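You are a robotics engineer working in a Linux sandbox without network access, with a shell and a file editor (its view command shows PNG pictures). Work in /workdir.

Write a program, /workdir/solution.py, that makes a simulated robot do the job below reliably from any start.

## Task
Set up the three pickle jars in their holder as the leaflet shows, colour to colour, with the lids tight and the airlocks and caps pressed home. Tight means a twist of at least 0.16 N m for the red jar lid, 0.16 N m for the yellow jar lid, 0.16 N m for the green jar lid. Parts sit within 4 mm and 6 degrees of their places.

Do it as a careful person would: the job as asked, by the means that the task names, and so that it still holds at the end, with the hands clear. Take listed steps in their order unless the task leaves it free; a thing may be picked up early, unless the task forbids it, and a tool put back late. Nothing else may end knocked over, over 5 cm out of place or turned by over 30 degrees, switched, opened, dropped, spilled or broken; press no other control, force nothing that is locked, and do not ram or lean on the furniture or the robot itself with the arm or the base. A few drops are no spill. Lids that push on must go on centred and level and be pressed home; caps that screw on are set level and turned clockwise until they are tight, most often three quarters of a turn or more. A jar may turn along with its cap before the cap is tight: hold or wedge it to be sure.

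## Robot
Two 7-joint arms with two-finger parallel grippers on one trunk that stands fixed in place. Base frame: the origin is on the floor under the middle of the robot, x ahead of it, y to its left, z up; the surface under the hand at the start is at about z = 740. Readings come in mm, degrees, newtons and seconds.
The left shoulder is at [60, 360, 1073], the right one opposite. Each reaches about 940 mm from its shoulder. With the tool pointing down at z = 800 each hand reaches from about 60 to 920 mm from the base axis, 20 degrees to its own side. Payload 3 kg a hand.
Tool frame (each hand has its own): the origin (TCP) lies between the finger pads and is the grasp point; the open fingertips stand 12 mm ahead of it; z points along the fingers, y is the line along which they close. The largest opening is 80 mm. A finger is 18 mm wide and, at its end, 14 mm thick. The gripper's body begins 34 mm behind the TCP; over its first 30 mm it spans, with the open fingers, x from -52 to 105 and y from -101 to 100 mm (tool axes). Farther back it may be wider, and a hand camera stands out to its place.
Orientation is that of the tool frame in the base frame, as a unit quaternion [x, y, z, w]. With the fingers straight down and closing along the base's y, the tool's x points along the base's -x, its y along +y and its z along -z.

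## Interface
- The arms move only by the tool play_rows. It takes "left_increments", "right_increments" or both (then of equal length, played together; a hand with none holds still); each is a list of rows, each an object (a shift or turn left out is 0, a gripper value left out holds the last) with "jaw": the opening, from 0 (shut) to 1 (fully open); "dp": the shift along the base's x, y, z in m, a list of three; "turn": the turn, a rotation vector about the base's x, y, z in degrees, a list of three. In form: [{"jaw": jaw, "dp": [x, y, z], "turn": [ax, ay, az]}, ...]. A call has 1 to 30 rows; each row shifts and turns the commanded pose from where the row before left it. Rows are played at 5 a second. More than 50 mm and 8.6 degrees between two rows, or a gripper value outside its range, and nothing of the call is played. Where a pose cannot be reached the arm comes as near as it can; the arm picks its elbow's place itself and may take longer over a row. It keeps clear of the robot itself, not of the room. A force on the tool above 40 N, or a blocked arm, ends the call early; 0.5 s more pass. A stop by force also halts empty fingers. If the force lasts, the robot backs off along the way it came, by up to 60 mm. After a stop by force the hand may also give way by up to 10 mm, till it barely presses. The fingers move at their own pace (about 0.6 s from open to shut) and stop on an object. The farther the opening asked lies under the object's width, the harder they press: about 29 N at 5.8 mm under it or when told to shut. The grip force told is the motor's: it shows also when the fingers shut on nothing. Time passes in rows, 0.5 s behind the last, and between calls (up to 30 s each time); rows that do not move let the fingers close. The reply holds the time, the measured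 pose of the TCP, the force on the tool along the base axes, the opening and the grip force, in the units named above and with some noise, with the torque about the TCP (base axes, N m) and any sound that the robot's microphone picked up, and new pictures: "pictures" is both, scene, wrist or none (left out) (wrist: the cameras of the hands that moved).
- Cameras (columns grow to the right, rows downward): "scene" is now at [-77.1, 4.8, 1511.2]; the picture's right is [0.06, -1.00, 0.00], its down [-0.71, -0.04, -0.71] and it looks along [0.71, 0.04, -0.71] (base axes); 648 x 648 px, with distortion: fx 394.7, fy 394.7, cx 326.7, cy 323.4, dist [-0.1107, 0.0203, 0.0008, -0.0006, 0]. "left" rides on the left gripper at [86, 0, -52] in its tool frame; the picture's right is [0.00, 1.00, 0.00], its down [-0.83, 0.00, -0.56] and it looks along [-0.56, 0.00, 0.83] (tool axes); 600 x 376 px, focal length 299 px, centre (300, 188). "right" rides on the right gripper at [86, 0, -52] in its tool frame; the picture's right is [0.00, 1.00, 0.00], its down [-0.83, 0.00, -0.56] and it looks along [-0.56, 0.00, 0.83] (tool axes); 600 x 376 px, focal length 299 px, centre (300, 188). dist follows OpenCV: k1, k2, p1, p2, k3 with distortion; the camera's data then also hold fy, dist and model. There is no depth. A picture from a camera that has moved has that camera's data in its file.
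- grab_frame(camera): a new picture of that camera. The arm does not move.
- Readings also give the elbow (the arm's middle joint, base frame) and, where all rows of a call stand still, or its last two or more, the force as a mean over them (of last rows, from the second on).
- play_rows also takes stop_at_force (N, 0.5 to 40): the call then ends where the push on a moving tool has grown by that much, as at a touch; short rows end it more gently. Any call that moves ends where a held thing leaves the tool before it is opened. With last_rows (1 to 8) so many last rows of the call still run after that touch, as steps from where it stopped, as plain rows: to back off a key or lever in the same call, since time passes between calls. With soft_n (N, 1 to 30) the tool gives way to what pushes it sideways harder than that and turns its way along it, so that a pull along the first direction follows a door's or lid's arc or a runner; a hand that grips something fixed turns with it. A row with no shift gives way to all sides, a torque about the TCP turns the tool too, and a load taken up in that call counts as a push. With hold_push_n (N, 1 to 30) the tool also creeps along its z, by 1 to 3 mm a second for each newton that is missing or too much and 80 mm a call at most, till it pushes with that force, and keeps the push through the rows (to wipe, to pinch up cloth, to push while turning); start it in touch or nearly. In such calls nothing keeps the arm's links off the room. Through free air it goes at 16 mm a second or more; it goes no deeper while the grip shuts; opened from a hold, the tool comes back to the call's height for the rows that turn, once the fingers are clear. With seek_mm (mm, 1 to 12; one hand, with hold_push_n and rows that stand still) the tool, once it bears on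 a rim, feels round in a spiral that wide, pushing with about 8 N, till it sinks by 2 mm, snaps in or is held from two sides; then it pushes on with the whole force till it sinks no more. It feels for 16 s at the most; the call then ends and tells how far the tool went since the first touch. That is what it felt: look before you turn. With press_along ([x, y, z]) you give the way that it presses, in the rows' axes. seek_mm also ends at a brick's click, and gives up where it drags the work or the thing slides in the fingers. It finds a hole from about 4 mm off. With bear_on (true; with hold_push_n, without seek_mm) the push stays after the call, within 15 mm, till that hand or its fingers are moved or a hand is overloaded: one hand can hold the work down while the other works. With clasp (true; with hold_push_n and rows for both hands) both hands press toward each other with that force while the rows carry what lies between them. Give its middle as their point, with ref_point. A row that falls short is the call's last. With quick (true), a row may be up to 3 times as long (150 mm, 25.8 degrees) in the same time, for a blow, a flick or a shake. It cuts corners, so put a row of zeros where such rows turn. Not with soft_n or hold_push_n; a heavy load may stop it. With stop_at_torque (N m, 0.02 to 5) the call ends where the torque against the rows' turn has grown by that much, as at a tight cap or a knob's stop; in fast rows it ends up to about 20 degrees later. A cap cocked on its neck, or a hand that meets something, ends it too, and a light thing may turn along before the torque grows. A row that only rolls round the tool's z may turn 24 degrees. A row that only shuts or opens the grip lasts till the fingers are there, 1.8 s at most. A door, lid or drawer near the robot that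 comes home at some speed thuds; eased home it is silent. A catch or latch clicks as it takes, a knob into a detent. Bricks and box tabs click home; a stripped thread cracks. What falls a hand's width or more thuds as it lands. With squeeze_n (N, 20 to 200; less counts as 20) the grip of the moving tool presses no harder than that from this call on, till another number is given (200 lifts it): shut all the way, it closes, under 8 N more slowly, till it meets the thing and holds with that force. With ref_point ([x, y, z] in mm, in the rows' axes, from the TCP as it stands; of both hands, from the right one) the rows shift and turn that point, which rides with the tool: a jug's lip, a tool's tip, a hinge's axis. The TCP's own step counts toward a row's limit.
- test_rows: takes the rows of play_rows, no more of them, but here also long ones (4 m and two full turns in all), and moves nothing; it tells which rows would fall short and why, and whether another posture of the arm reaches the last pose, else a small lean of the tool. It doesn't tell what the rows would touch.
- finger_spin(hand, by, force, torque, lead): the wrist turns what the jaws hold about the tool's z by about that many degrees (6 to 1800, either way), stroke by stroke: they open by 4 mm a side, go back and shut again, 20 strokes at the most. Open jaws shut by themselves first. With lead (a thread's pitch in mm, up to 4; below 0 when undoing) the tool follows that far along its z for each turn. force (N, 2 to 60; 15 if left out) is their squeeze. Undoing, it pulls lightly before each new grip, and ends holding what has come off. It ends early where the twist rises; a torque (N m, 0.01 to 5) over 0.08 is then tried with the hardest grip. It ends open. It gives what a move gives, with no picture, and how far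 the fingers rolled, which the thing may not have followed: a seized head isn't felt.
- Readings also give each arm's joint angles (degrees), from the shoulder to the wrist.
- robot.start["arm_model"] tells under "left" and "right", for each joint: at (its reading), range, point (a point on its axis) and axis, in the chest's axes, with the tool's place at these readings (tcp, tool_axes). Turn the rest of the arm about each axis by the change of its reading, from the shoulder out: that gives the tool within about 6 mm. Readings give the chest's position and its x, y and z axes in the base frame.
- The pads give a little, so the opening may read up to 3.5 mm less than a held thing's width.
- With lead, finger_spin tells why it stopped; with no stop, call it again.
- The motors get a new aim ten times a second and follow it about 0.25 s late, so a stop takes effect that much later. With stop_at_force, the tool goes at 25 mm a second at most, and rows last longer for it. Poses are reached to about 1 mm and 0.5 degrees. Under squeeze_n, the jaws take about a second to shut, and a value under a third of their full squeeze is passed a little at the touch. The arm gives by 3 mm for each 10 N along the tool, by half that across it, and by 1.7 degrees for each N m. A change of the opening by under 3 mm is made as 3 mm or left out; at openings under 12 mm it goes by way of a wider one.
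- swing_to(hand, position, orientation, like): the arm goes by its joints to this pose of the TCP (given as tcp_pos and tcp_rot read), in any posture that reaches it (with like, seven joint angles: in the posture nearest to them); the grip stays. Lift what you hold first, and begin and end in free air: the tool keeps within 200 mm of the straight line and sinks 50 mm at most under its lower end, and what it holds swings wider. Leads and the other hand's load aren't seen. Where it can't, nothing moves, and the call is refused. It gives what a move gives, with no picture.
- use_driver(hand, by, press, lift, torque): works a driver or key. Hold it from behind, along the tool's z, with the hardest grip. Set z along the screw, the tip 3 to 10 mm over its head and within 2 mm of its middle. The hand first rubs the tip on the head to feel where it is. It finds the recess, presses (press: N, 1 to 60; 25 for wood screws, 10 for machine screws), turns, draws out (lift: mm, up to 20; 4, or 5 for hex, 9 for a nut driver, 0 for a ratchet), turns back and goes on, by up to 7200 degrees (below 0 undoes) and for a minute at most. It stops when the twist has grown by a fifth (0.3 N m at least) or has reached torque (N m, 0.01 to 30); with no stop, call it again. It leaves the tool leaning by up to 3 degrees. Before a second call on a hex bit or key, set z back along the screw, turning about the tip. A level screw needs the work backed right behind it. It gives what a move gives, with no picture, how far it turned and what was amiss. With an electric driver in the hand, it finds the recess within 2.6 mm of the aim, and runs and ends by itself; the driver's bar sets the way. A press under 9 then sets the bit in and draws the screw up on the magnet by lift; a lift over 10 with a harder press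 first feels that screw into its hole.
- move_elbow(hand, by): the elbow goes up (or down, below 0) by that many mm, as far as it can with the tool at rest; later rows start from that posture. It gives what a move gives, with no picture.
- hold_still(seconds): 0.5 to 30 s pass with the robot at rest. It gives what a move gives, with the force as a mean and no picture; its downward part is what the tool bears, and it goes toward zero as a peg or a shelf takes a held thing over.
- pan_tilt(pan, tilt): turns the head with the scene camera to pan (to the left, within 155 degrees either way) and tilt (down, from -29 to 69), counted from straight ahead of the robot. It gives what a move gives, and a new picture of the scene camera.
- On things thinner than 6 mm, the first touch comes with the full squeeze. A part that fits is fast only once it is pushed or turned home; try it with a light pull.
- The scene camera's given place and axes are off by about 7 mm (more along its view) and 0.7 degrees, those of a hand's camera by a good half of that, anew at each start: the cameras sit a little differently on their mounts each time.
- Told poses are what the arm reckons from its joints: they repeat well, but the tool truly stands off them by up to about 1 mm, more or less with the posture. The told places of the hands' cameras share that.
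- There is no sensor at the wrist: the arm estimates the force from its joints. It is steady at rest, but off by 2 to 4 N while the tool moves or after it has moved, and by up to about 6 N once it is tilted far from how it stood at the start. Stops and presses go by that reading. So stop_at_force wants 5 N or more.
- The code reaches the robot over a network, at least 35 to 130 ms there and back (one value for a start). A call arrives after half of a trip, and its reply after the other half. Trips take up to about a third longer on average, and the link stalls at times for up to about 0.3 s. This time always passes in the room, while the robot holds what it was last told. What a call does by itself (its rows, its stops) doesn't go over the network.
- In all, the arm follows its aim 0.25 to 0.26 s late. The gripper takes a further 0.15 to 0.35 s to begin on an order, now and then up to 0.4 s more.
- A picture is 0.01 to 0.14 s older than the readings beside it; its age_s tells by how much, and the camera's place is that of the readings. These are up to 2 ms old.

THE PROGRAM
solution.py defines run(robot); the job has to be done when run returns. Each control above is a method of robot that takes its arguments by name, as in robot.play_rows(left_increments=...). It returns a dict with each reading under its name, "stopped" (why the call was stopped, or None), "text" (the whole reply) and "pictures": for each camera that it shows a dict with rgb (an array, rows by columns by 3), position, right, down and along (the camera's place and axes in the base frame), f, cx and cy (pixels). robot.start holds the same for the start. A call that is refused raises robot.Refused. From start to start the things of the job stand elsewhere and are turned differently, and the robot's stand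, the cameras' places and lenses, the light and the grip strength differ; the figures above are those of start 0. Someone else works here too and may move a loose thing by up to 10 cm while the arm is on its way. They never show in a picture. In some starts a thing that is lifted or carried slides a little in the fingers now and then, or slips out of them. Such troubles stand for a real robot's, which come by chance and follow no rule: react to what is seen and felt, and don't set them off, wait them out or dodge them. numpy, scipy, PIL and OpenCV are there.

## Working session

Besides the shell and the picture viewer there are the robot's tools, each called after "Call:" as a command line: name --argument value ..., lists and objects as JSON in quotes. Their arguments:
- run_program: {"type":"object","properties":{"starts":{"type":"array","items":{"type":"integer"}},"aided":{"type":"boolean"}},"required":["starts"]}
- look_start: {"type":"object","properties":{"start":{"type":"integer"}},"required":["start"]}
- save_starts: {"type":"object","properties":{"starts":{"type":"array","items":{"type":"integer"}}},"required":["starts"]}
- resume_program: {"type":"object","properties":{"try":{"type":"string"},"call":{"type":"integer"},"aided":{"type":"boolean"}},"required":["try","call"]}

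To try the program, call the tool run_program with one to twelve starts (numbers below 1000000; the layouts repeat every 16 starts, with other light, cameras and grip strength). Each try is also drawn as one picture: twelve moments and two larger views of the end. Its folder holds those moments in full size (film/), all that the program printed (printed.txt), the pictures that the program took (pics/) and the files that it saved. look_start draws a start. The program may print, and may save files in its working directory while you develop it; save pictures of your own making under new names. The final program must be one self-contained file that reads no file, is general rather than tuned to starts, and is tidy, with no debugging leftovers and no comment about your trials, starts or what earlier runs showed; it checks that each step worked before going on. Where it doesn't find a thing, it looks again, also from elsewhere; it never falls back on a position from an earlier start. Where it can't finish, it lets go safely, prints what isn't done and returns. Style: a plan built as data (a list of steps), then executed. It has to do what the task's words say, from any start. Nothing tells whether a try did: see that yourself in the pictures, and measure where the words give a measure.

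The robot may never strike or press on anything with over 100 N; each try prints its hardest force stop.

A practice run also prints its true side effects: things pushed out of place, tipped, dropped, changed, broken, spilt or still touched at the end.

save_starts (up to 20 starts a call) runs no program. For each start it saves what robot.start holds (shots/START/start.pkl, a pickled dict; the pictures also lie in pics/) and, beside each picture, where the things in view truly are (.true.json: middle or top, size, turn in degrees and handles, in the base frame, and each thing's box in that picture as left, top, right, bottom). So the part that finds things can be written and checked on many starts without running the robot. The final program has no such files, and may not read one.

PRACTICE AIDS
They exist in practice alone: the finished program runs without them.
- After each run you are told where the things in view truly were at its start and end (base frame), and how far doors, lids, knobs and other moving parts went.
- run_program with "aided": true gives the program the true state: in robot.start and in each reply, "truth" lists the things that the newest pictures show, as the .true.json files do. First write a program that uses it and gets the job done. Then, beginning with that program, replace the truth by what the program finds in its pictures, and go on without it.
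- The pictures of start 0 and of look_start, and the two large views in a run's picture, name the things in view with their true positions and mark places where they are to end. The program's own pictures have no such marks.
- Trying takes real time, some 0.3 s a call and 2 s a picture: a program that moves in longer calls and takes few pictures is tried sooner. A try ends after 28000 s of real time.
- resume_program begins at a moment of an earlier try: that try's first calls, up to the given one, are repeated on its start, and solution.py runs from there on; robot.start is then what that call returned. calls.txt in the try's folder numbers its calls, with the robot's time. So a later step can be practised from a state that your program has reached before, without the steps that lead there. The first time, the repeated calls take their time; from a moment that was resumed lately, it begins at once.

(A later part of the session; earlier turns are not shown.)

```bash
cd /workdir && cat dev/src/20_vision.py
```

```text
# ---------------------------------------------------------------- seeing

def log_colours(rgb):
    """Red over green, blue over green and brightness, as logarithms."""
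    level = np.log(cv2.GaussianBlur(rgb.astype(np.float32), (0, 0), 0.7) + 6)
    return np.dstack([level[..., 0] - level[..., 1], level[..., 2] - level[..., 1], level[..., 1]])


# How much a pixel has each tint, from its log colours relative to the table's.
TINTS = {
    "red": lambda r, b, v: ramp(r, 0.40, 0.70) * ramp(b, -0.15, 0.05),
    "yellow": lambda r, b, v: ramp(-b, 0.30, 0.70) * ramp(v, -1.2, -0.9) * ramp(-abs(r), -0.4, -0.25),
    "green": lambda r, b, v: ramp(-r, 0.45, 0.80),
    "black": lambda r, b, v: ramp(-v, 0.6, 1.0) * ramp(-abs(r + 0.23), -0.6, -0.3) * ramp(b, -0.4, 0.0),
    "glass": lambda r, b, v: (ramp(-r - 0.13 * v, 0.06, 0.16) * ramp(-r - 0.65 * b, -0.01, 0.05)
                              * ramp(b, -0.02, 0.06) * ramp(v, -0.9, -0.6)),
    "grey": lambda r, b, v: (ramp(b - 0.5 * r - 0.25 * v, 0.08, 0.24) * ramp(-abs(r + 0.17), -0.28, -0.18)
                             * ramp(v, -0.9, -0.6)),
    "oak": lambda r, b, v: ramp(r - 0.25 * v, 0.09, 0.19) * ramp(-v, 0.1, 0.3) * ramp(-r, -0.45, -0.3),
    "pale": lambda r, b, v: ramp(0.4 * b - r, 0.06, 0.11) * ramp(-b, -0.24, -0.18) * ramp(v, -0.2, 0.0),
    "paper": lambda r, b, v: ramp(b, 0.14, 0.24) * ramp(r, -0.25, -0.2) * ramp(v, -0.2, 0.0),
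}


class Eye:
    """A hand's camera: how it truly sits against its told place, and how it sees the table."""

    def __init__(self):
        self.mount = np.eye(4)
        self.table = np.zeros(3, np.float32)


class View:
    """One picture, with the hand that took it and the things that may hide others in it."""

    def __init__(self, picture, eye, tool, opening, things=()):
        self.eye, self.tool, self.opening, self.things = eye, tool, opening, things
        self.rgb = picture["rgb"]
        axes = np.array([picture["right"], picture["down"], picture["along"]]).T
        self.told = pose_of(picture["position"], Rotation.from_matrix(axes).as_matrix())
        self.focal, self.centre = picture["f"], np.array([picture["cx"], picture["cy"]])
        self.maps = {}

    @property
    def camera(self):
        return self.told @ self.eye.mount

    def local(self, points):
        camera = self.camera
        return (points - camera[:3, 3]) @ camera[:3, :3]

    def project(self, points):
        local = self.local(points)
        return self.focal * local[..., :2] / np.maximum(local[..., 2:], 1.0) + self.centre

    def onto(self, pixel, z):
        """Where the ray through a pixel comes down to the height z (None if it doesn't)."""
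        camera = self.camera
        ray = camera[:3, :3] @ np.r_[(pixel - self.centre) / self.focal, 1.0]
        reach = (z - camera[2, 3]) / ray[2]
        return camera[:3, 3] + ray * reach if reach > 0 else None

    def map(self, tint):
        if tint not in self.maps:
            colours = cv2.split(log_colours(self.rgb) - self.eye.table)
            self.maps[tint] = (255 * TINTS[tint](*colours)).astype(np.uint8)
        return self.maps[tint]

    def free(self):
        """The pixels that the fingers and the picture's border leave free."""
        if "free" not in self.maps:
            mask = np.zeros(self.rgb.shape[:2], np.uint8)
            mask[4:-4, 4:-4] = 1
            for box in finger_boxes(self.opening):
                pixels = self.project(apply(self.tool, corners(*box)))
                cv2.fillConvexPoly(mask, cv2.convexHull(pixels.astype(np.int32)), 0)
            self.maps["free"] = cv2.erode(mask, np.ones((5, 5), np.uint8))
        return self.maps["free"]

    def lookup(self, image, pixels):
        columns, rows = np.moveaxis(np.rint(pixels).astype(int), -1, 0)
        return image[np.clip(rows, 0, image.shape[0] - 1), np.clip(columns, 0, image.shape[1] - 1)]

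    def shows(self, points):
        return (self.lookup(self.free(), self.project(points)) > 0) & (self.local(points)[..., 2] > 25)

    def unhidden(self, points, thing):
        """Which of a thing's points no other thing stands in front of."""
        pixels, keep = self.project(points), self.shows(points)
        others = [other for other in self.things if other.pose is not None and other.key != thing.key]
        if not others or not keep.any():
            return keep
        ray = thing.middle - self.camera[:3, 3]
        beside = np.cross([other.middle - thing.middle for other in others], ray / np.linalg.norm(ray))
        for other, distance in zip(others, np.linalg.norm(beside, axis=1)):
            if distance < other.shape.radius + thing.shape.radius:
                solid = other.points
                higher = solid[(solid[:, 2] > points[:, 2].mean() + 2) & (self.local(solid)[:, 2] > 20)]
                if len(higher) > 2:
                    keep &= outside(pixels, hull_of(higher, self), 2.0)
        return keep

    def blobs(self, tint):
        """The middle and the area of each patch of a tint."""
        mask = cv2.morphologyEx((self.map(tint) > 127).astype(np.uint8), cv2.MORPH_CLOSE, np.ones((3, 3)))
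        outlines, _ = cv2.findContours(mask, cv2.RETR_EXTERNAL, cv2.CHAIN_APPROX_SIMPLE)
        moments = [cv2.moments(cv2.convexHull(outline)) for outline in outlines]
        return [(np.array([m["m10"], m["m01"]]) / m["m00"], m["m00"]) for m in moments if m["m00"] >= 20]


def faces(patch, pose, view):
    if patch.facing is None:
        return True
    to_camera = view.camera[:3, 3] - apply(pose, patch.points.mean(0))
    return (pose[:3, :3] @ patch.facing) @ to_camera > patch.least_slant * np.linalg.norm(to_camera)


def hull_of(points, view):
    """The corners of a convex piece's outline (as points and pixels) and its sides' normals."""
    pixels = view.project(points)
    order = cv2.convexHull(pixels.astype(np.float32), returnPoints=False)[:, 0]
    sides = np.roll(pixels[order], -1, 0) - pixels[order]
    lengths = np.linalg.norm(sides, axis=1) + 1e-9
    return points[order], pixels[order], np.c_[sides[:, 1], -sides[:, 0]] / lengths[:, None], lengths


def outside(pixels, hull, margin):
    _, outline, outward, _ = hull
    return (pixels @ outward.T - (outline * outward).sum(1)).max(1) > margin


def expected_edges(thing, view):
    """Where a thing's edges should show: a list of (tint, points, outward normals in the picture)."""
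    if view.local(thing.middle)[2] < 40:
        return []
    hulls = [(patch, hull_of(apply(thing.pose, patch.points), view))
             for patch in thing.shape.patches if faces(patch, thing.pose, view)]
    edges = []
    for patch, (tips, _, normals, lengths) in hulls:
        ends = np.cumsum(lengths)
        along = np.arange(1.0, ends[-1], np.clip(ends[-1] / 120, 2.0, 8.0))
        side = np.searchsorted(ends, along)
        share = (1 - (ends[side] - along) / lengths[side])[:, None]
        points = tips[side] * (1 - share) + np.roll(tips, -1, 0)[side] * share
        pixels, keep = view.project(points), view.unhidden(points, thing)
        for other, hull in hulls:
            if other is not patch and other.layer >= patch.layer:
                keep &= outside(pixels, hull, 1.2)
        edges.append((thing.tint(patch), points[keep], normals[side][keep]))
    for rim in thing.shape.rims if view.local(thing.middle)[2] < 190 else ():
        points = apply(thing.pose, rings((rim.radius, rim.height), count=72))
        radial = (points - points.mean(0)) / rim.radius
        to_camera = view.camera[:3, 3] - points
        keep = (radial * to_camera).sum(1) > 0.4 * np.linalg.norm(to_camera, axis=1)
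        keep &= view.unhidden(points, thing)
        pixels = view.project(points)
        normals = (np.roll(pixels, -1, 0) - np.roll(pixels, 1, 0))[:, ::-1] * [1, -1]
        outward = view.project(points - rim.side * thing.pose[:3, 2]) - pixels
        normals *= (np.sign((normals * outward).sum(1)) / (np.linalg.norm(normals, axis=1) + 1e-9))[:, None]
        edges.append((thing.tint(rim), points[keep], normals[keep]))
    return [edge for edge in edges if len(edge[1]) > 2]


def edge_offsets(view, tint, pixels, normals, reach):
    """How far along each normal the tint ends, to a fraction of a pixel (NaN where it doesn't)."""
    steps = np.arange(-reach - 3, reach + 3.1, 0.5)
    grid = (pixels[:, None] + steps[:, None] * normals[:, None]).astype(np.float32)
    share, colour = (cv2.remap(image, grid, None, cv2.INTER_LINEAR, borderMode=cv2.BORDER_REPLICATE)
                     .astype(float) for image in (view.map(tint), view.rgb))
    inner = np.arange(6, len(steps) - 6)
    drop = sum(share[:, inner - k] - share[:, inner + k] for k in (2, 3, 4)) / (3 * 255)
    best = np.argmax(drop - 0.15 * abs(steps[inner]) / reach, 1)
    each = np.arange(len(pixels))
    window = colour[each[:, None], inner[best][:, None] + np.arange(-4, 5)]
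    contrast = window[:, 0] - window[:, -1]
    filled = ((window - window[:, -1:]) * contrast[:, None]).sum(2) / ((contrast ** 2).sum(1)[:, None] + 1e-6)
    offsets = steps[inner[best]] + (np.clip(filled, -0.2, 1.2).sum(1) - 4.5) / 2
    return np.where(drop[each, best] > 0.3, offsets, np.nan)


def edge_errors(thing, view, reach):
    """For each edge point: the point, pixels gained per mm that it moves, and pixels it is off."""
    edges = expected_edges(thing, view)
    if not edges:
        return np.zeros((0, 3)), np.zeros((0, 3)), np.zeros(0)
    errors = np.concatenate([edge_offsets(view, tint, view.project(points), normals, reach)
                             for tint, points, normals in edges])
    points, normals = (np.concatenate([edge[k] for edge in edges]) for k in (1, 2))
    local = view.local(points)
    slopes = np.c_[normals, -(normals * local[:, :2]).sum(1) / local[:, 2]] * view.focal / local[:, 2:]
    return points, slopes @ view.camera[:3, :3].T, errors


def weighted_edges(thing, view, reach):
    """The edge points that were found, weighted so that stray ones count little."""
    points, slopes, errors = edge_errors(thing, view, reach)
    found = ~np.isnan(errors)
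    weights = 0.5 / np.sqrt(1 + (errors[found] / max(0.7, reach / 2.5)) ** 2)
    return points[found], slopes[found] * weights[:, None], errors[found] * weights


def agreement(thing, view, within=1.2):
    """The share of a thing's edge points that lie on an edge of its tint, and how many there are."""
    errors = edge_errors(thing, view, 2)[2]
    return (float(np.mean(abs(errors) < within)) if len(errors) else 0.0), len(errors)


def motion_rows(points, slopes, about):
    """How the edge errors change with a shift (mm) and a turn (degrees) in the axes of a pose."""
    levers = np.radians(np.cross(points - about[:3, 3], slopes))
    return np.c_[slopes @ about[:3, :3], levers @ about[:3, :3]]


def small_move(change):
    return pose_of(change[:3], Rotation.from_rotvec(change[3:], degrees=True).as_matrix())


# How freely a fit may shift (x, y, z) and turn (about x, y, z) a thing.
ON_TABLE = (30, 30, 0.01, 0.01, 0.01, 20)
IN_FINGERS = (6, 0.3, 6, 0.5, 8, 4)
IN_STACK = (10, 10, 0.01, 0.01, 0.01, 5)
ANY_HEIGHT = (10, 10, 10, 0.01, 0.01, 5)
ANY_WAY = (10, 10, 10, 10, 10, 10)


def best_move(things, views, freedom, about, reaches=(8, 5, 3, 2, 2)):
    """The move of the things as one body that lays their edges on those of the pictures."""
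    stiffness = 1 / np.array(freedom, float) ** 2
    change, move = np.zeros(6), np.eye(4)
    for reach in reaches:
        normal, pull = np.diag(stiffness), -stiffness * change
        for thing, view in product(things, views):
            points, slopes, errors = weighted_edges(thing.at(move @ thing.pose), view, reach)
            rows = motion_rows(points, slopes, shifted(about, about[:3, :3] @ change[:3]))
            normal, pull = normal + rows.T @ rows, pull + rows.T @ errors
        change = change + np.linalg.solve(normal, pull)
        move = about @ small_move(change) @ inverse(about)
    return move


def fitted(thing, views, freedom=ON_TABLE, reaches=(8, 5, 3, 2, 2), about=None):
    """The thing, moved onto its edges; a round one is not turned about its own axis."""
    about = pose_of(thing.middle) if about is None else about
    pose = best_move([thing], views, freedom, about, reaches) @ thing.pose
    if thing.shape.round:
        twist = rotation_vector(thing.pose[:3, :3].T @ pose[:3, :3])[2]
        pose = pose @ pose_of(rotation=turned(-twist))
    return thing.at(pose)


def calibrate(things, views):
    """Fit the mounts of the cameras and the places of the things to all pictures at once."""
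    eyes = list({id(view.eye): view.eye for view in views}.values())
    freedom = np.array([5, 5, 5, 0.6, 0.6, 0.6] * len(eyes) + list(ON_TABLE) * len(things), float)
    for reach in (9, 7, 5, 4, 3, 2, 2, 2):
        normal, pull = np.diag(1 / freedom ** 2), np.zeros(len(freedom))
        for (k, thing), view in product(enumerate(things), views):
            points, slopes, errors = weighted_edges(thing, view, reach)
            rows = np.c_[-motion_rows(points, slopes, view.camera),
                         motion_rows(points, slopes, pose_of(thing.middle))]
            slots = np.r_[np.arange(6) + 6 * eyes.index(view.eye), np.arange(6) + 6 * (len(eyes) + k)]
            normal[np.ix_(slots, slots)] += rows.T @ rows
            pull[slots] += rows.T @ errors
        change = np.linalg.solve(normal, pull).reshape(-1, 6)
        for eye, step in zip(eyes, change):
            eye.mount = eye.mount @ small_move(step)
        for thing, step in zip(things, change[len(eyes):]):
            about = pose_of(thing.middle)
            thing.pose = about @ small_move(step) @ inverse(about) @ thing.pose
    for view in views:
        view.maps.pop("free", None)


def tint_share(thing, poses, view):
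    """For each pose, how much of the thing's patches shows their tints."""
    total, count = np.zeros(len(poses)), np.zeros(len(poses))
    for patch in thing.shape.patches:
        middle = patch.points.mean(0)
        some = patch.points[::max(1, len(patch.points) // 12)]
        probes = np.concatenate([middle + (some - middle) * part for part in (0.55, 0.8)])
        points = apply(poses, probes)
        seen = view.shows(points)
        if patch.facing is not None:
            to_camera = view.camera[:3, 3] - points
            slant = ((poses[:, :3, :3] @ patch.facing)[:, None] * to_camera).sum(2)
            seen &= slant > patch.least_slant * np.linalg.norm(to_camera, axis=2)
        total += (view.lookup(view.map(thing.tint(patch)), view.project(points)) * seen).mean(1) / 255
        count += seen.mean(1)
    return total / np.maximum(count, 0.6)


def guesses(thing, view, rests, supports):
    """Rough poses of a thing: one for each blob that could be a patch of it."""
    shape = thing.shape
    for anchor, rest, support in product(shape.anchors, rests, supports):
        patch = shape.patches[anchor]
        yaws = [0] if shape.round and rest % 180 == 0 else range(0, 360, 6)
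        rolls = [0] if shape.round or rest == 0 else range(0, 360, 90)
        poses = np.array([shape.resting(np.zeros(2), turned(yaw, rest) @ turned(roll), support)
                          for yaw, roll in product(yaws, rolls)])
        middles = poses[:, :3, :3] @ patch.points.mean(0) + poses[:, :3, 3]
        for pixel, area in view.blobs(thing.tint(patch)):
            spots = [view.onto(pixel, z) for z in middles[:, 2]]
            if any(spot is None for spot in spots) or not in_work_area(spots[0]):
                continue
            moved = poses.copy()
            moved[:, :3, 3] += np.array(spots) - middles
            shares = tint_share(thing, moved, view)
            pose = moved[np.argmax(shares)]
            whole = cv2.contourArea(hull_of(apply(pose, patch.points), view)[1].astype(np.float32))
            if shares.max() > 0.45 and 0.4 < area / (whole + 1e-6) < 3.5:
                yield thing.at(pose)


def in_work_area(point):
    return all(low < value < high for value, (low, high) in zip(point, WORK_AREA))


def evidence(thing, views):
    """How well pictures bear out a thing's pose: each counts by how much of it it should show."""
    shares = [agreement(thing, view) for view in views]
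    return sum(max(share - 0.45, -0.1) * min(count / 30, 1.0) for share, count in shares)


def candidates(thing, views, rests=None, supports=(TABLE,)):
    """Where a thing may be, as (evidence, thing at that pose), the best first."""
    found = []
    for view in views:
        for guess in guesses(thing, view, rests or thing.shape.rests[:1], supports):
            guess = fitted(guess, [view], reaches=(6, 4, 3, 2))
            known = any(weight > 0.5 and alike(guess, other) for weight, other in found)
            if known or agreement(guess, view)[0] < 0.55:
                continue
            near = [other for other in views if other.shows(guess.middle)] or [view]
            guess = fitted(guess, near, reaches=(6, 5, 4, 3, 2, 2))
            found.append((evidence(guess, near), guess))
    return sorted(found, key=lambda pair: -pair[0])


def alike(a, b):
    """Whether two poses of a thing are the same as far as its symmetry lets one tell."""
    turn = {"jar": 90, "rack": 180}.get(a.kind, 360)
    twist = (heading(a.pose[:3, 1]) - heading(b.pose[:3, 1]) + turn / 2) % turn - turn / 2
    return (np.linalg.norm(a.middle - b.middle) < 6 and a.pose[:3, 2] @ b.pose[:3, 2] > 0.99
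            and (a.shape.round or abs(twist) < 8))


def find_leaflet(views):
    """The leaflet is too large to show as one blob, so its lower edge is searched for."""
    leaflet = Thing("leaflet")
    poses = np.array([pose_of((x, y, TABLE), turned(yaw)) for x, y, yaw in
                      product(range(700, 1080, 12), range(-300, 400, 14), range(-24, 25, 6))])
    paper = np.r_[corners((0,), range(-185, 186, 37), (14,)),
                  corners((0,), (-188, 188), (40, 80, 120))] @ LEAFLET_FACE.T
    beside = np.r_[corners((-14,), range(-185, 186, 37), (0,)),
                   corners((0,), (-222, 222), (15, 40, 80)) @ LEAFLET_FACE.T]
    signs = np.r_[np.ones(len(paper)), -np.ones(len(beside))]
    points = apply(poses, np.r_[paper, beside])
    scores = sum((view.lookup(view.map("paper"), view.project(points)) * view.shows(points)) @ signs
                 for view in views) / 255
    if scores.max() < len(paper):
        return None
    return fitted(leaflet.at(poses[np.argmax(scores)]), views).pose
```

```bash
cd /workdir && cat dev/src/30_reach.py dev/src/40_hand.py
```

```text
# ---------------------------------------------------------------- reach and room

class Arm:
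    """An arm's chain of joints, to tell beforehand how it would take a pose."""

    LONGEST = 719.4                # from the shoulder to the wrist
    WRIST = (88.0, 207.0)          # from the wrist to the TCP: across the tool and along it

    def __init__(self, start, hand):
        model, chest = start["arm_model"][hand], np.array(start["chest axes"], float)
        self.at = np.radians(model["at"])
        self.low, self.high = np.radians(model["range"]).T
        self.points = np.array(model["point"]) @ chest + start["chest position"]
        self.axes = np.array(model["axis"]) @ chest
        self.axes /= np.linalg.norm(self.axes, axis=1)[:, None]
        self.crosses = np.array([np.cross(np.eye(3), axis) for axis in self.axes])
        self.tool = pose_of(np.array(model["tcp"]) @ chest + start["chest position"],
                            Rotation.from_matrix((np.array(model["tool_axes"]) @ chest).T).as_matrix())
        self.shoulder = self.points[0]

    def chain(self, angles):
        """For rows of joint angles: the tool's poses, and the joints' points and axes."""
        turn, shift = np.tile(np.eye(3), (len(angles), 1, 1)), np.zeros((len(angles), 3))
        points, axes = [], []
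        for point, axis, cross, by in zip(self.points, self.axes, self.crosses, (angles - self.at).T):
            points.append(turn @ point + shift)
            axes.append(turn @ axis)
            by = by[:, None, None]
            turn = turn @ (np.eye(3) + np.sin(by) * cross + (1 - np.cos(by)) * (cross @ cross))
            shift = points[-1] - turn @ point
        poses = np.tile(np.eye(4), (len(angles), 1, 1))
        poses[:, :3, :3], poses[:, :3, 3] = turn, shift
        return poses @ self.tool, np.stack(points, 1), np.stack(axes, 1)

    def solve(self, poses, steps=40):
        """Joint angles with the elbow up for these poses, and by how many mm each is missed."""
        angles = np.tile(np.radians([0.0, 20, 0, 90, 0, 60, 0]), (len(poses), 1))
        away = poses[:, :3, 3] - self.shoulder
        angles[:, 0] = np.sign(self.axes[0, 2]) * np.arctan2(away[:, 1], away[:, 0])
        tools, _, axes = self.chain(angles)
        roll = np.swapaxes(tools[:, :3, :3], 1, 2) @ poses[:, :3, :3]
        angles[:, 6] = (np.arctan2(roll[:, 1, 0] - roll[:, 0, 1], roll[:, 0, 0] + roll[:, 1, 1])
                        * np.sign((axes[:, 6] * tools[:, :3, 2]).sum(1)))
        low, high = self.low.copy(), self.high.copy()
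        low[3], low[6], high[6] = np.radians(28), -np.inf, np.inf
        for step in range(steps):
            tools, points, axes = self.chain(angles)
            turns = Rotation.from_matrix(poses[:, :3, :3] @ np.swapaxes(tools[:, :3, :3], 1, 2))
            errors = np.c_[(poses - tools)[:, :3, 3] / 300, turns.as_rotvec()]
            effects = np.concatenate([np.cross(axes, tools[:, None, :3, 3] - points) / 300, axes], 2)
            jacobians = np.swapaxes(effects, 1, 2)
            inward = np.maximum(low + 0.35 - angles, 0) - np.maximum(angles - high + 0.35, 0)
            wish = 0.6 * inward * [1, 1, 1, 0, 1, 1, 0] - angles * [0, 0, 0.15, 0, 0.02, 0, 0]
            wish = wish[..., None] * (step < steps - 8)
            change = (wish + effects @ np.linalg.solve(jacobians @ effects + 2e-4 * np.eye(6),
                                                       errors[..., None] - jacobians @ wish))[..., 0]
            change *= 0.3 / np.maximum(abs(change).max(1, keepdims=True), 0.3)
            angles = np.clip(angles + change, low, high)
        middle = (self.low[6] + self.high[6]) / 2
        angles[:, 6] = middle + np.radians(wrapped(np.degrees(angles[:, 6] - middle)))
        return angles, 300 * np.linalg.norm(errors, axis=1)

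    def leeway(self, angles):
        """How many degrees the joints are from their nearest limit."""
        return np.degrees(np.minimum(angles - self.low, self.high - angles).min(-1))

    def stretch(self, poses):
        """The least distance from the shoulder to the wrist that these poses need."""
        axis = poses[..., :3, 2]
        flange = poses[..., :3, 3] - self.WRIST[1] * axis - self.shoulder
        across = np.linalg.norm(np.cross(flange, axis), axis=-1)
        return np.hypot(across - self.WRIST[0], (flange * axis).sum(-1))

    def drawn_in(self, pose, stretch=705.0):
        """The pose, brought nearer to the shoulder as far as it takes to reach it."""
        inward = (self.shoulder - pose[:3, 3]) * [1, 1, 0]
        poses = shifted(pose, np.linspace(0, 0.5, 150)[:, None] * inward)
        return poses[np.argmax(self.stretch(poses) <= stretch)]

    def limbs(self, angles):
        """The middles of balls that hold the wrist and the forearm, which bulges inward."""
        _, points, axes = self.chain(angles)
        wrist, flange = points[:, 4], points[:, 6]
        back = axes[:, 4] * np.sign(self.axes[4] @ (self.points[3] - self.points[4]))
        inward = axes[:, 5] * -np.sign(self.axes[5, 1] * self.shoulder[1])
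        places = [*product(range(0, 360, 50), [0]), *product(range(0, 200, 50), [60])]
        return np.stack([flange] + [wrist + a * back + b * inward for a, b in places], 1)


LIMB_RADIUS = 52
BODY_POINTS = np.concatenate([shell(*box, 12 if box[2][1] > -100 else 20) for box in HAND_BODY])


def finger_points(opening):
    return np.concatenate([shell(*box, 9) for box in finger_boxes(opening)])


class Room:
    """A map of how high the things reach: what clears it can also come and go straight down."""

    CELL = 2.0
    CORNER = np.array([100.0, -800.0])
    SIZE = (580, 830)

    def __init__(self, things):
        heights = np.zeros(self.SIZE, np.float32)
        for thing in things:
            if thing.pose is not None:
                points = thing.points
                np.maximum.at(heights, self.cells(points), points[:, 2])
        self.maps = {None: cv2.morphologyEx(heights, cv2.MORPH_CLOSE, np.ones((7, 7)))}

    def cells(self, points):
        index = np.rint((points[..., :2] - self.CORNER) / self.CELL).astype(int)
        return tuple(np.clip(index[..., k], 0, self.SIZE[k] - 1) for k in (0, 1))

    def heights(self, margin):
        """The map with every thing grown by the margin."""
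        if margin not in self.maps:
            cells = round(margin / self.CELL)
            square = round(0.41 * cells)
            grown = cv2.dilate(self.maps[None], np.ones((2 * square + 1,) * 2))
            grown = cv2.dilate(grown, cv2.getStructuringElement(cv2.MORPH_CROSS, (3, 3)),
                               iterations=cells - square)
            self.maps[margin] = np.maximum(grown + margin, TABLE + 1)
        return self.maps[margin]

    def clear(self, points, margin):
        """Whether each set of points stays off the table, and off the things by the margin."""
        return (points[..., 2] >= self.heights(margin)[self.cells(points)]).all(-1)

    def tightness(self, points, radius=0):
        """A cost for each set of points that grows as it nears a thing; infinite at a touch."""
        return sum(np.where(self.clear(points, radius + margin), 0.0, cost)
                   for margin, cost in ((2, np.inf), (6, 3.0), (14, 1.0)))


# ---------------------------------------------------------------- a hand

class Trouble(Exception):
    """Something did not go as meant; the step has to be taken up anew."""


class Dropped(Trouble):
    """The thing is no longer in the fingers."""


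ROW = (48.0, 8.3)                  # the longest row: mm, degrees
GENTLE_ROW = (28.0, 7.0)
HIGH = 1100.0                      # a height of the TCP that is above everything


def between(a, b, share):
    turn = rotation_vector(b[:3, :3] @ a[:3, :3].T) * share
    return pose_of(a[:3, 3] + (b - a)[:3, 3] * share,
                   Rotation.from_rotvec(turn, degrees=True).as_matrix() @ a[:3, :3])


def line(a, b, row=ROW):
    """The poses from a (left out) to b, no more than a row apart."""
    count = max(1, int(np.ceil(max(np.divide(apart(a, b), row)))))
    return [between(a, b, k / count) for k in range(1, count + 1)]


def rows_through(start, poses):
    return [{"dp": ((b - a)[:3, 3] / 1000).tolist(), "turn": rotation_vector(b[:3, :3] @ a[:3, :3].T).tolist()}
            for a, b in zip([start, *poses], poses)]


class Hand:
    """One arm with its gripper and its camera."""

    def __init__(self, robot, name):
        self.robot, self.name = robot, name
        self.side = 1 if name == "left" else -1
        self.arm, self.eye = Arm(robot.start, name), Eye()
        self.readings = robot.start
        self.parking = pose_of((350, 500 * self.side, HIGH), pointing())

    @property
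    def pose(self):
        return pose_of(self.readings[f"{self.name}_tcp_pos"],
                       Rotation.from_quat(self.readings[f"{self.name}_tcp_rot"]).as_matrix())

    @property
    def width(self):
        return self.readings[f"{self.name}_width"]

    @property
    def angles(self):
        return np.radians(self.readings[f"{self.name}_joint angles"])

    def call(self, control, **arguments):
        """Run a control; returns why it stopped early, if it did."""
        try:
            self.readings = getattr(self.robot, control)(**arguments)
        except self.robot.Refused as refusal:
            raise Trouble(f"{control} was refused: {refusal}") from refusal
        stopped = self.readings["stopped"]
        if stopped and "left the tool" in stopped:
            raise Dropped("it slipped out of the fingers")
        return stopped

    def play(self, rows, **options):
        return self.call("play_rows", **{f"{self.name}_increments": rows}, **options)

    def look(self, things):
        picture = self.robot.grab_frame(camera=self.name)["pictures"][self.name]
        return View(picture, self.eye, self.pose, self.width, things)

    def open(self, opening):
        if abs(self.width - opening) > 2:
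            self.play([{"jaw": min(opening / 80, 1.0)}])

    def shut(self):
        self.play([{"jaw": 0.0}], squeeze_n=200)

    def follow(self, poses, **options):
        """Go through the poses; tells whether a touch ended the move."""
        for first in range(0, len(poses), 30):
            part = poses[first:first + 30]
            stopped = self.play(rows_through(self.pose, part), **options)
            if stopped and "stop_at_force" in options:
                return True
            if stopped:
                raise Trouble(stopped)
            if apart(self.pose, part[-1])[0] > 8:
                raise Trouble(f"the {self.name} arm fell short of its aim")
        return False

    def glide(self, pose, row=ROW):
        distance, angle = apart(self.pose, pose)
        if distance > 0.5 or angle > 0.3:
            self.follow(line(self.pose, pose, row))

    def feel(self, pose, force, step=5.0):
        """Go slowly to a pose; tells whether the push grew by that force on the way."""
        return self.follow(line(self.pose, pose, (step, 2.0)), stop_at_force=force)

    def rise(self, by, row=ROW):
        self.glide(self.arm.drawn_in(shifted(self.pose, UP * by), 716), row)

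    def reaches(self, poses):
        """Ask the robot whether its arm can go through these poses."""
        poses = poses[::-int(np.ceil(len(poses) / 30))][::-1]
        try:
            reply = self.robot.test_rows(**{f"{self.name}_increments": rows_through(self.pose, poses)})
        except self.robot.Refused:
            return False
        return not any("fall short" in key for key in reply)

    def swing(self, pose):
        angles = self.arm.solve(pose[None])[0][0]
        stopped = self.call("swing_to", hand=self.name, position=pose[:3, 3].tolist(),
                            orientation=Rotation.from_matrix(pose[:3, :3]).as_quat().tolist(),
                            like=np.degrees(angles).tolist())
        if stopped:
            raise Trouble(stopped)

    def traverse(self, goal, height, row):
        """Level poses from over the hand to over the goal, turning the way that the wrist allows."""
        start = self.pose
        angles = np.linspace(self.angles, self.arm.solve(goal[None])[0][0], 16)
        across = self.arm.chain(angles)[0][:, :3, 1]
        yaw = wrapped(np.diff([heading(y) for y in (start[:3, 1], *across, goal[:3, 1])])).sum()
        first = at_height(start, height)
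        last = at_height(pose_of(goal[:3, 3], turned(-yaw) @ goal[:3, :3]), height)
        distance, tilt = apart(first, last)
        shares = np.linspace(0, 1, int(max(distance / row[0], (abs(yaw) + tilt) / row[1])) + 2)
        poses = [between(first, last, share) for share in shares]
        limit = max(705.0, *(self.arm.stretch(end) + 1 for end in (start, goal)))
        return [self.arm.drawn_in(pose_of(pose[:3, 3], turned(yaw * share) @ pose[:3, :3]), limit)
                for pose, share in zip(poses, shares)]

    def travel(self, goal, room, load=np.zeros((0, 3)), row=ROW):
        """Go to a pose by the lowest way that clears the room; load: its points in the tool frame."""
        start = self.pose
        if np.all(np.less(apart(start, goal), (15, 6))):
            return self.glide(goal, row)
        points = np.r_[BODY_POINTS, finger_points(self.width), load]
        lowest = max(start[2, 3], goal[2, 3])
        for height in np.arange(lowest, max(lowest, HIGH) + 60, 20):
            level = self.traverse(goal, height, row)
            dense = np.array([level[0]] + [pose for a, b in zip(level, level[1:]) for pose in line(a, b, (16, 6))])
            legs = np.array(line(start, level[0], (12, 6)) + line(goal, level[-1], (12, 6)))
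            if not (room.clear(apply(dense, points), 18).all() and room.clear(apply(legs, points), 2).all()
                    and room.clear(self.arm.limbs(self.arm.solve(dense)[0]), LIMB_RADIUS + 2).all()):
                continue
            if self.reaches(level + [goal]):
                self.glide(level[0], row)
                self.follow([pose for a, b in zip(level, level[1:]) for pose in line(a, b)])
                return self.glide(goal, row)
        self.vault(goal, row)

    def vault(self, goal, row=ROW):
        """Go to a pose by a swing of the joints, high over the things."""
        def above(pose):
            return self.arm.drawn_in(at_height(pose, max(pose[2, 3], HIGH)), 690)

        if self.pose[2, 3] < HIGH - 10:
            self.glide(above(self.pose), row)
        self.swing(above(goal))
        self.glide(goal, row)
```

```bash
cd /workdir && cat dev/src/50_planner.py dev/src/60_scene.py; for f in ev7 ev8 ev11 ev12 ev3 h_survey; do echo "#### $f"; cat dev/$f.py; done
```

```text
# ---------------------------------------------------------------- choosing grips and ways

AZIMUTHS = np.arange(0, 360, 15)
AROUND = np.array([pose_of(rotation=turned(a)) for a in AZIMUTHS])
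PLAY = 18.0                        # how much wider than a thing the fingers open for it
HOVER = 60.0                       # how high over a grip the hand stops to look


@dataclass
class Hold:
    """A way to hold a thing: the tool's pose in the thing's frame, up to a turn about its axis."""
    grip: Grip
    slant: float
    tool: np.ndarray
    cost: float


@dataclass
class Move:
    """Taking a thing with a hand and putting it into its seat (spot None) or down at a spot."""
    hand: Hand
    grip: Grip
    tool: np.ndarray               # the tool's pose in the thing's frame
    cost: float
    spot: np.ndarray = None


def holds_of(shape):
    """All ways to hold a thing; the fingertips stop short of the far end of each grip."""
    holds = []
    for grip, slant, back in product(shape.grips, range(-175, 181, 5), (0, 3, 6)):
        rotation = pointing(0, slant)
        overhang = 1.5 + abs(rotation[2]) @ [9, 0, 12]
        height = grip.low + overhang if abs(slant) <= 90 else grip.high - overhang
        holds.append(Hold(grip, slant, pose_of(UP * height - back * rotation[:, 2], rotation),
                          grip.cost + 0.4 * back))
    return holds


class Planner:
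    """Weighs the ways to move one thing among the others."""

    def __init__(self, hands, things, thing, hosts):
        self.hands, self.thing, self.hosts = hands, thing, hosts
        self.others = [other for other in things if other is not thing]
        self.around = Room([other for other in self.others if other not in hosts])

    def costs(self, hand, tools, openings, room, lift):
        """How awkward each pose of the tool is (infinite: impossible), and the joint angles for it."""
        arm = hand.arm
        tilt = np.degrees(np.arccos(np.clip(-tools[:, 2, 2], -1, 1)))
        stretch = np.maximum(arm.stretch(tools), arm.stretch(shifted(tools, UP * lift)))
        costs = (tilt / 40) ** 2 + 3 * ramp(stretch, 690, 718) ** 2
        costs[(tilt > 67) | (stretch > 718)] = np.inf
        for opening in np.unique(openings):
            some = np.flatnonzero(np.isfinite(costs) & (openings == opening))
            costs[some] += self.around.tightness(apply(tools[some], finger_points(opening)))
        some = np.flatnonzero(np.isfinite(costs))
        for part in np.array_split(some, len(some) // 400 + 1):
            costs[part] += room.tightness(apply(tools[part], BODY_POINTS))
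        some = np.flatnonzero(np.isfinite(costs))
        angles = np.zeros((len(tools), 7))
        if len(some):
            angles[some], missed = arm.solve(tools[some])
            leeway = arm.leeway(angles[some])
            costs[some] += np.where((missed > 1.5) | (leeway < 5), np.inf, 3 * ramp(-leeway, -20, -5))
            costs[some] += room.tightness(arm.limbs(angles[some]), LIMB_RADIUS)
        return costs, angles

    def table(self, hand, holds, pose, lift=30):
        """The cost and the joint angles of each hold, from each side, with the thing at a pose."""
        tools = (pose @ AROUND @ np.array([hold.tool for hold in holds])[:, None]).reshape(-1, 4, 4)
        openings = np.repeat([hold.grip.width + PLAY for hold in holds], len(AROUND))
        costs, angles = self.costs(hand, tools, openings, Room(self.others + [self.thing.at(pose)]), lift)
        return costs.reshape(len(holds), -1), angles.reshape(len(holds), -1, 7)

    def seating(self, hand, holds, home):
        """The same for the thing in its seat, where the camera should face the labels."""
        costs, angles = self.table(hand, holds, home, self.thing.shape.seat.depth + 25)
        cameras = (home @ AROUND @ np.array([hold.tool for hold in holds])[:, None])[..., :3, 0]
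        along, across = np.moveaxis(cameras @ self.hosts[0].pose[:3, :2], -1, 0)
        costs += 0.8 * abs(along) + 0.2 * across
        if self.thing.kind == "jar":
            return costs, angles
        return costs, angles

    def pairing(self, hand, holds, take, put):
        """The best hold and side for a take and a put, both given as tables."""
        (take_costs, take_angles), (put_costs, put_angles) = take, put
        totals = (take_costs[:, :, None] + put_costs[:, None] + np.array([hold.cost for hold in holds])[:, None, None]
                  + 0.25 * abs(take_angles[:, :, None, 6] - put_angles[:, None, :, 6])
                  + 0.1 * abs(take_angles[:, :, None, 6] - hand.angles[6]))
        if not self.thing.shape.round:
            totals[:, (AZIMUTHS[:, None] - AZIMUTHS) % 90 > 0] = np.inf
        best, side, _ = np.unravel_index(np.argmin(totals), totals.shape)
        return Move(hand, holds[best].grip, AROUND[side] @ holds[best].tool, totals.min())

    def spots(self, home):
        """Free places on the table in easy reach, those on the thing's way first."""
        grid = corners(range(380, 720, 20), range(-420, 421, 20), (TABLE + 1,))
        crowding = Room(self.others).tightness(grid[:, None], 40 + 0.5 * self.thing.shape.radius)
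        way = sum(np.linalg.norm(grid[:, :2] - end[:2], axis=1) for end in (self.thing.middle, home[:3, 3]))
        costs = crowding + way / 150 + np.linalg.norm(grid[:, :2] - (500, 0), axis=1) / 200
        chosen = []
        for k in np.argsort(costs)[:np.isfinite(costs).sum()]:
            if all(np.linalg.norm(grid[k, :2] - other) > 90 for other in chosen):
                chosen.append(grid[k, :2])
        return chosen[:10]

    def choose(self, home):
        """The best move straight into the seat, else one to a spot from where that can be done."""
        shape, pose = self.thing.shape, self.thing.pose
        holds = holds_of(shape)
        finals = [hold for hold in holds if hold.grip.final and abs(hold.slant) <= shape.seat.slant]
        seatings = {hand: self.seating(hand, finals, home) for hand in self.hands}

        def straight(start):
            return min((self.pairing(hand, finals, self.table(hand, finals, start), seatings[hand])
                        for hand in self.hands), key=lambda move: move.cost)

        def relay(spot):
            moves = [self.pairing(hand, usable, take, self.table(hand, usable, spot))
                     for hand, usable, take in takes]
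            return replace(min(moves, key=lambda move: move.cost), spot=spot)

        best = straight(pose)
        if best.cost < 7:
            return best
        takes = []
        for hand in self.hands:
            costs, angles = self.table(hand, holds, pose)
            usable = np.isfinite(costs).any(1)
            if usable.any():
                takes.append((hand, list(compress(holds, usable)), (costs[usable], angles[usable])))
        if not takes:
            raise Trouble("no hand can take it where it lies")
        for xy in self.spots(home):
            for rest in shape.rests[:1]:
                for yaw in range(0, 360, 45) if rest else (heading(pose[:3, 0]),):
                    spot = shape.resting(xy, turned(yaw, rest))
                    onward = straight(spot).cost
                    if onward + 3 < best.cost:
                        move = relay(spot)
                        move.cost += onward + 3
                        best = min(best, move, key=lambda move: move.cost)
            if best.cost < 10:
                break
        if np.isfinite(best.cost):
            return best
        for xy, yaw in product(self.spots(home), range(0, 360, 90)):
            move = relay(shape.resting(xy, turned(yaw, 90)))
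            if np.isfinite(move.cost):
                return move
        raise Trouble("no way was found to bring it to its seat")


# ---------------------------------------------------------------- keeping track of the things

KINDS = ("jar", "weight", "lid", "airlock", "cap")
OVERVIEW = ((340, 420), (610, 420), (610, 140), (340, 140))            # x, and y to the hand's side
CALIBRATION = ((0, -15, 330), (-90, 0, 330), (180, 0, 330), (180, 25, 260), (90, 0, 330), (0, 0, 290))


class Scene:
    """Where the things are, and the looking that finds it out."""

    def __init__(self, robot):
        self.hands = [Hand(robot, name) for name in HANDS]
        self.holder, self.rack, self.leaflet = Thing("holder"), Thing("rack"), Thing("leaflet")
        self.parts = {key: Thing(*key) for key in product(KINDS, COLOURS)}
        self.things = [self.holder, self.rack, self.leaflet, *self.parts.values()]

    def room(self, without=None):
        return Room([thing for thing in self.things if thing is not without])

    def hosts(self, part):
        """What a part comes to sit on, from the holder up."""
        kind = part.shape.seat.host
        if kind == "holder":
            return [self.holder]
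        host = self.parts[kind, part.colour]
        return self.hosts(host) + [host]

    def home(self, part):
        along = POCKET[part.colour] if part.kind == "jar" else 0
        return self.hosts(part)[-1].pose @ pose_of((along, 0, part.shape.seat.height))

    def park(self, hand):
        if apart(hand.pose, hand.parking)[0] > 20:
            hand.travel(hand.parking, self.room())

    def use(self, hand):
        """Get the other hand out of this one's way."""
        for other in self.hands:
            if other is not hand:
                self.park(other)

    def overview(self, hand, yaw=0):
        self.use(hand)
        views = []
        for x, y in OVERVIEW:
            ahead = 150 * (1 - np.cos(np.radians(yaw))) / 2
            hand.travel(pose_of((x + ahead, y * hand.side + 30, HIGH), pointing(yaw)), self.room())
            views.append(hand.look(self.things))
        return views

    def viewpoint(self, hand, point, yaw, tilt, distance):
        """A free pose from which the hand's camera looks at a point (None if there is none)."""
        rotation = pointing(heading(point - hand.arm.shoulder) + yaw, tilt)
        pose = pose_of(point - rotation @ (CAMERA + distance * CAMERA_ALONG), rotation)
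        poses = np.array([hand.arm.drawn_in(shifted(pose, UP * up)) for up in range(0, 260, 20)])
        angles, missed = hand.arm.solve(poses)
        room = self.room()
        free = (room.clear(apply(poses, np.r_[BODY_POINTS, finger_points(80)]), 36)
                & room.clear(hand.arm.limbs(angles), LIMB_RADIUS + 30)
                & (missed < 1) & (hand.arm.leeway(angles) > 8))
        return poses[np.argmax(free)] if free.any() else None

    def look_round(self, hand, point, stances):
        """Pictures of a point from several sides, each given as (yaw, tilt, distance)."""
        self.use(hand)
        hand.open(80)
        views = []
        for stance in stances:
            pose = self.viewpoint(hand, point, *stance)
            if pose is not None:
                hand.travel(pose, self.room())
                views.append(hand.look(self.things))
        return views

    def adopt(self, thing, views, rests=None, supports=(TABLE,), least=0.2):
        """Give a thing the pose that the pictures bear out best and that no other thing has."""
        for weight, found in candidates(thing, views, rests, supports):
            twins = [other for other in self.things if other.kind == thing.kind == "weight"
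                     and other is not thing and other.pose is not None]
            if weight > least and all(np.linalg.norm(found.middle - other.middle) > 25 for other in twins):
                thing.pose = found.pose
                return True
        return False

    def survey(self):
        """Find all things, and learn how the cameras sit."""
        for hand in self.hands:
            hand.open(80)
            hand.glide(at_height(hand.pose, HIGH))
        views = []
        for hand in self.hands:
            seen = self.overview(hand)
            hand.eye.table = np.median([np.median(log_colours(view.rgb)[:270], (0, 1)) for view in seen], 0)
            views += seen
        self.leaflet.pose = find_leaflet(views)
        for thing in (self.holder, *self.parts.values()):
            if thing.kind not in ("weight", "airlock"):
                self.adopt(thing, views, least=-np.inf)
        for hand in reversed(self.hands):
            views += self.look_round(hand, self.holder.middle, CALIBRATION)
        calibrate([thing for thing in self.things if thing.pose is not None and thing is not self.leaflet], views)
        for thing in (self.holder, self.rack, *self.parts.values()):
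            if not self.adopt(thing, views):
                thing.pose = None
        self.leaflet.pose = find_leaflet(views)
        return views
#### ev7
# offline planning on the true layouts
from sol import *
import pickle,json,time,sys
class R:
    Refused=Exception
def layout(s):
    d=pickle.load(open(f'/workdir/shots/{s}/start.pkl','rb')); r=R(); r.start=d
    th=json.load(open(f'/workdir/shots/{s}/pics/000_scene.true.json'))['things']; T=[]; w=list(COLOURS)
    for t in th:
        k=t['name'].split()[-1]; c=t['name'].split()[0]; c=w.pop() if k=='weight' else c if c in COLOURS else None
        if k not in ('holder','jar','weight','lid','airlock','cap'): continue
        T.append(Thing(k,c,SHAPES[k].resting(np.array(t['centre'][:2]),turned(t['yaw'],t['tilt'] and 90))))
    return r,T
if __name__=='__main__':
  for s in map(int,sys.argv[1:]):
    r,T=layout(s); hands=[Hand(r,h) for h in HANDS]; D={t.key:t for t in T}; out=[]; t0=time.time()
    for k in ('jar','weight','lid','airlock','cap'):
        for c in ('yellow','red','green'):
            t=D[k,c]; hosts=[]; h=t
            while h.shape.seat: h=D[h.shape.seat.host,None if h.shape.seat.host=='holder' else c]; hosts.insert(0,h)
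            home=hosts[-1].pose@pose_of((POCKET[c]*(k=='jar'),0,t.shape.seat.height)); o=c[0]+k[:3]
            for n in range(4):
                try: m=Planner(hands,T,t,hosts).choose(home)
                except Trouble as e: o+=' FAIL '+str(e); break
                o+=' %s%.0f/%.1f'%(m.hand.name[0],np.degrees(np.arccos(-m.tool[2,2])),m.cost)
                if m.spot is None: break
                t.pose=m.spot; o+='>%d,%d'%tuple(t.middle[:2])
            t.pose=home; out.append(o)
    print(s,'%.0fs'%(time.time()-t0),' | '.join(out),flush=True)
#### ev8
from sol import *
import pickle,glob,json,sys
from ev7 import layout,R
from ev3 import crop,sheet
def scene(s):
    r,T=layout(s); S=Scene(r); f=glob.glob(f'/workdir/runs/01[012]_start{s}/')[0]
    for t,(k,c,p) in zip(S.things,pickle.load(open(f+'things.pkl','rb'))): t.pose=p
    V=[]
    for d in pickle.load(open(f+'views.pkl','rb')):
        e=S.hands[d['hand']=='right'].eye; e.mount=d['mount']; e.table=d['table']; M=d['told']
        V.append(View(dict(rgb=d['rgb'],right=M[:3,0],down=M[:3,1],along=M[:3,2],position=M[:3,3],f=d['focal'],cx=d['centre'][0],cy=d['centre'][1]),e,d['tool'],d['opening'],S.things))
    return S,V,T
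if __name__=='__main__':
    ims=[]
    for s in range(16):
        S,V,T=scene(s); e={}
        for t in S.things:
            c=[x for x in T if x.kind==t.kind and (x.colour==t.colour or t.kind=='weight')]
            if c and t.pose is not None: e[t.name]=min(np.linalg.norm(x.middle-t.middle) for x in c)
        k=max(e,key=e.get); low=min((evidence(t,V),t.name) for t in S.things if t.pose is not None and t.kind!='leaflet')
        print(s,'mean %.1f worst %s %.1f'%(np.mean(list(e.values())),k,e[k]),'low %.2f %s'%low,'leaf',S.leaflet.pose[:2,3].round(),round(heading(S.leaflet.pose[:3,0])),'rack',S.rack.pose[:2,3].round(),round(heading(S.rack.pose[:3,0])))
        if s in (8,13):
            if s==8: t=[x for x in T if x.key==('airlock','yellow')][0]
            else: t=max([x for x in T if x.kind=='weight'],key=lambda x:min(np.linalg.norm(x.middle-y.middle) for y in S.things if y.pose is not None)); t.colour='green'
            print(t.middle,[(round(w,2),x.middle.round()) for w,x in candidates(t,V)])
            ims+=[crop(v,t,tint=('yellow','grey','glass')) for v in V if v.shows(t.middle)][:8]
    sheet(ims,8)
#### ev11
from ev8 import *
def full(s):
    S,V,T=scene(s)
    for t in S.parts.values():
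        if t.pose is None: S.adopt(t,V)
    return S
def best_take(S,t):
    P=Planner(S.hands,S.things,t,[]); H=holds_of(t.shape); out=[]
    for h in S.hands:
        c=P.table(h,H,t.pose)[0]+np.array([x.cost for x in H])[:,None]; k=np.unravel_index(np.argmin(c),c.shape); out.append((c.min(),h.name[0],H[k[0]].slant,AZIMUTHS[k[1]]))
    return min(out)
if __name__=='__main__':
  for s in map(int,sys.argv[1:]):
    S=full(s); order=[S.parts[k,c] for k in KINDS for c in ('yellow','red','green')]
    now={t:best_take(S,t) for t in order}; out=[]
    for t in order:
        b=best_take(S,t)
        if max(b[0],now[t][0])>3.5: out.append('%s(%d,%d,y%d) now %.1f %s%d/%d then %.1f'%(t.name,*t.middle[:2],heading(t.pose[:3,2]),*now[t],b[0]))
        t.pose=S.home(t)
    print(s,*out,sep='\n   ',flush=True)
#### ev12
from ev8 import *
import sol
TR={0:(948,79,-1),3:(973,29,3),11:(1021,-9,3)}
for w,tilt,h in ((200,20,282),(210,20,282),(210,20,297),(210,25,292),(210,16,276)):
    F=turned(0,tilt); SHAPES['leaflet'].patches[0].points=corners((0,),(-w,w),(0,h))@F.T; out=[]
    for s in TR:
        S,V,T=scene(s); L=fitted(S.leaflet,V,reaches=(10,8,6,4,3,2)); c=apply(L.pose,[96.5,0,0])
        a=[agreement(L,v) for v in V]
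        out.append('%s yaw %.1f agree %.2f'%((c[:2]-TR[s][:2]).round(1),heading(L.pose[:3,0])-TR[s][2],sum(x*n for x,n in a)/sum(n for x,n in a)))
    print(w,tilt,h,*out,sep=' | ')
F=turned(0,20); SHAPES['leaflet'].patches[0].points=corners((0,),(-210,210),(0,282))@F.T
S,V,T=scene(0); L=fitted(S.leaflet,V,reaches=(10,8,6,4,3,2)); from ev1 import draw
vs=sorted(V,key=lambda v:-agreement(L,v)[1])[:4]
sheet([draw(v,[L]).copy() for v in vs],2)
#### ev3
import sys,time,os
from ev1 import *
from PIL import Image
def calibrated(s):
    d,eyes,V=load(s); S=[v for v in V if v.tag=='survey']; Cv=[v for v in V if v.tag=='calib']
    f=f'/tmp/cal{s}.pkl'
    if os.path.exists(f):
        for h,m in pickle.load(open(f,'rb')).items(): eyes[h].mount=m
    else:
        T=[candidates(Thing(k,c),S)[0][1] for k,c in [('holder',None)]+list(product(('jar','lid','cap'),COLOURS))]
        calibrate(T,S+Cv); pickle.dump({h:eyes[h].mount for h in HANDS},open(f,'wb'))
    return d,eyes,V
def crop(v,t,half=None,size=200,tint=None):
    px=v.project(apply(t.pose,t.shape.solid)); c=(px.min(0)+px.max(0))/2; half=half or (px.max(0)-px.min(0)).max()*.62+4
    k=size/(2*half); M=np.array([[k,0,size/2-k*c[0]],[0,k,size/2-k*c[1]]])
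    im=cv2.warpAffine(v.rgb,M,(size,size),flags=cv2.INTER_CUBIC); raw=im.copy()
    P,_,e=edge_errors(t,v,2)
    for p,x in zip(v.project(P),e): cv2.circle(im,tuple(int(round(z)) for z in M@[*p,1]),1,(0,0,255) if abs(x)<1.2 else (255,0,255),-1)
    im=im[::-1,::-1].copy(); cv2.putText(im,'%.2f n%d'%agreement(t,v),(2,12),0,.4,(0,0,0))
    if tint: 
        m=np.dstack([cv2.warpAffine(v.map(x),M,(size,size)) for x in tint])[::-1,::-1]; return np.vstack([im,m])
    return im
def sheet(ims,cols,f='/tmp/o.png'):
    ims=ims+[ims[0]*0]*(-len(ims)%cols); Image.fromarray(np.vstack([np.hstack(ims[i:i+cols]) for i in range(0,len(ims),cols)])).save(f)
if __name__=='__main__':
    ims=[]
    for s,k,c in [(0,'airlock','yellow'),(3,'airlock','yellow'),(0,'jar','green'),(4,'airlock','green')]:
        d,eyes,V=calibrated(s); S=[v for v in V if v.tag=='survey']; t=candidates(Thing(k,c),S)[0][1]
        t=fitted(t,V)
        near=sorted([v for v in V if v.shows(t.middle)],key=lambda v:(v.tag!='survey',v.local(t.middle)[2]))
        near=[v for v in near if v.tag=='survey'][:3]+[v for v in near if v.tag!='survey'][:1]
        ims+=[crop(v,t,tint=(c,'grey','glass')) for v in near]+[np.zeros((400,200,3),np.uint8)]*(4-len(near))
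    sheet(ims,8)
#### h_survey

import pickle,time
def run(robot):
    t=time.process_time(); S=Scene(robot); views=S.survey()
    pickle.dump([(t.kind,t.colour,t.pose) for t in S.things],open('things.pkl','wb'))
    for v in views: v.maps={}; v.things=()
    pickle.dump([dict(rgb=v.rgb,told=v.told,tool=v.tool,opening=v.opening,focal=v.focal,centre=v.centre,mount=v.eye.mount,table=v.eye.table,hand='left' if v.eye is S.hands[0].eye else 'right') for v in views],open('views.pkl','wb'))
    print('cpu %.0f'%(time.process_time()-t),'views',len(views),'missing',[t.name for t in S.things if t.pose is None])
```

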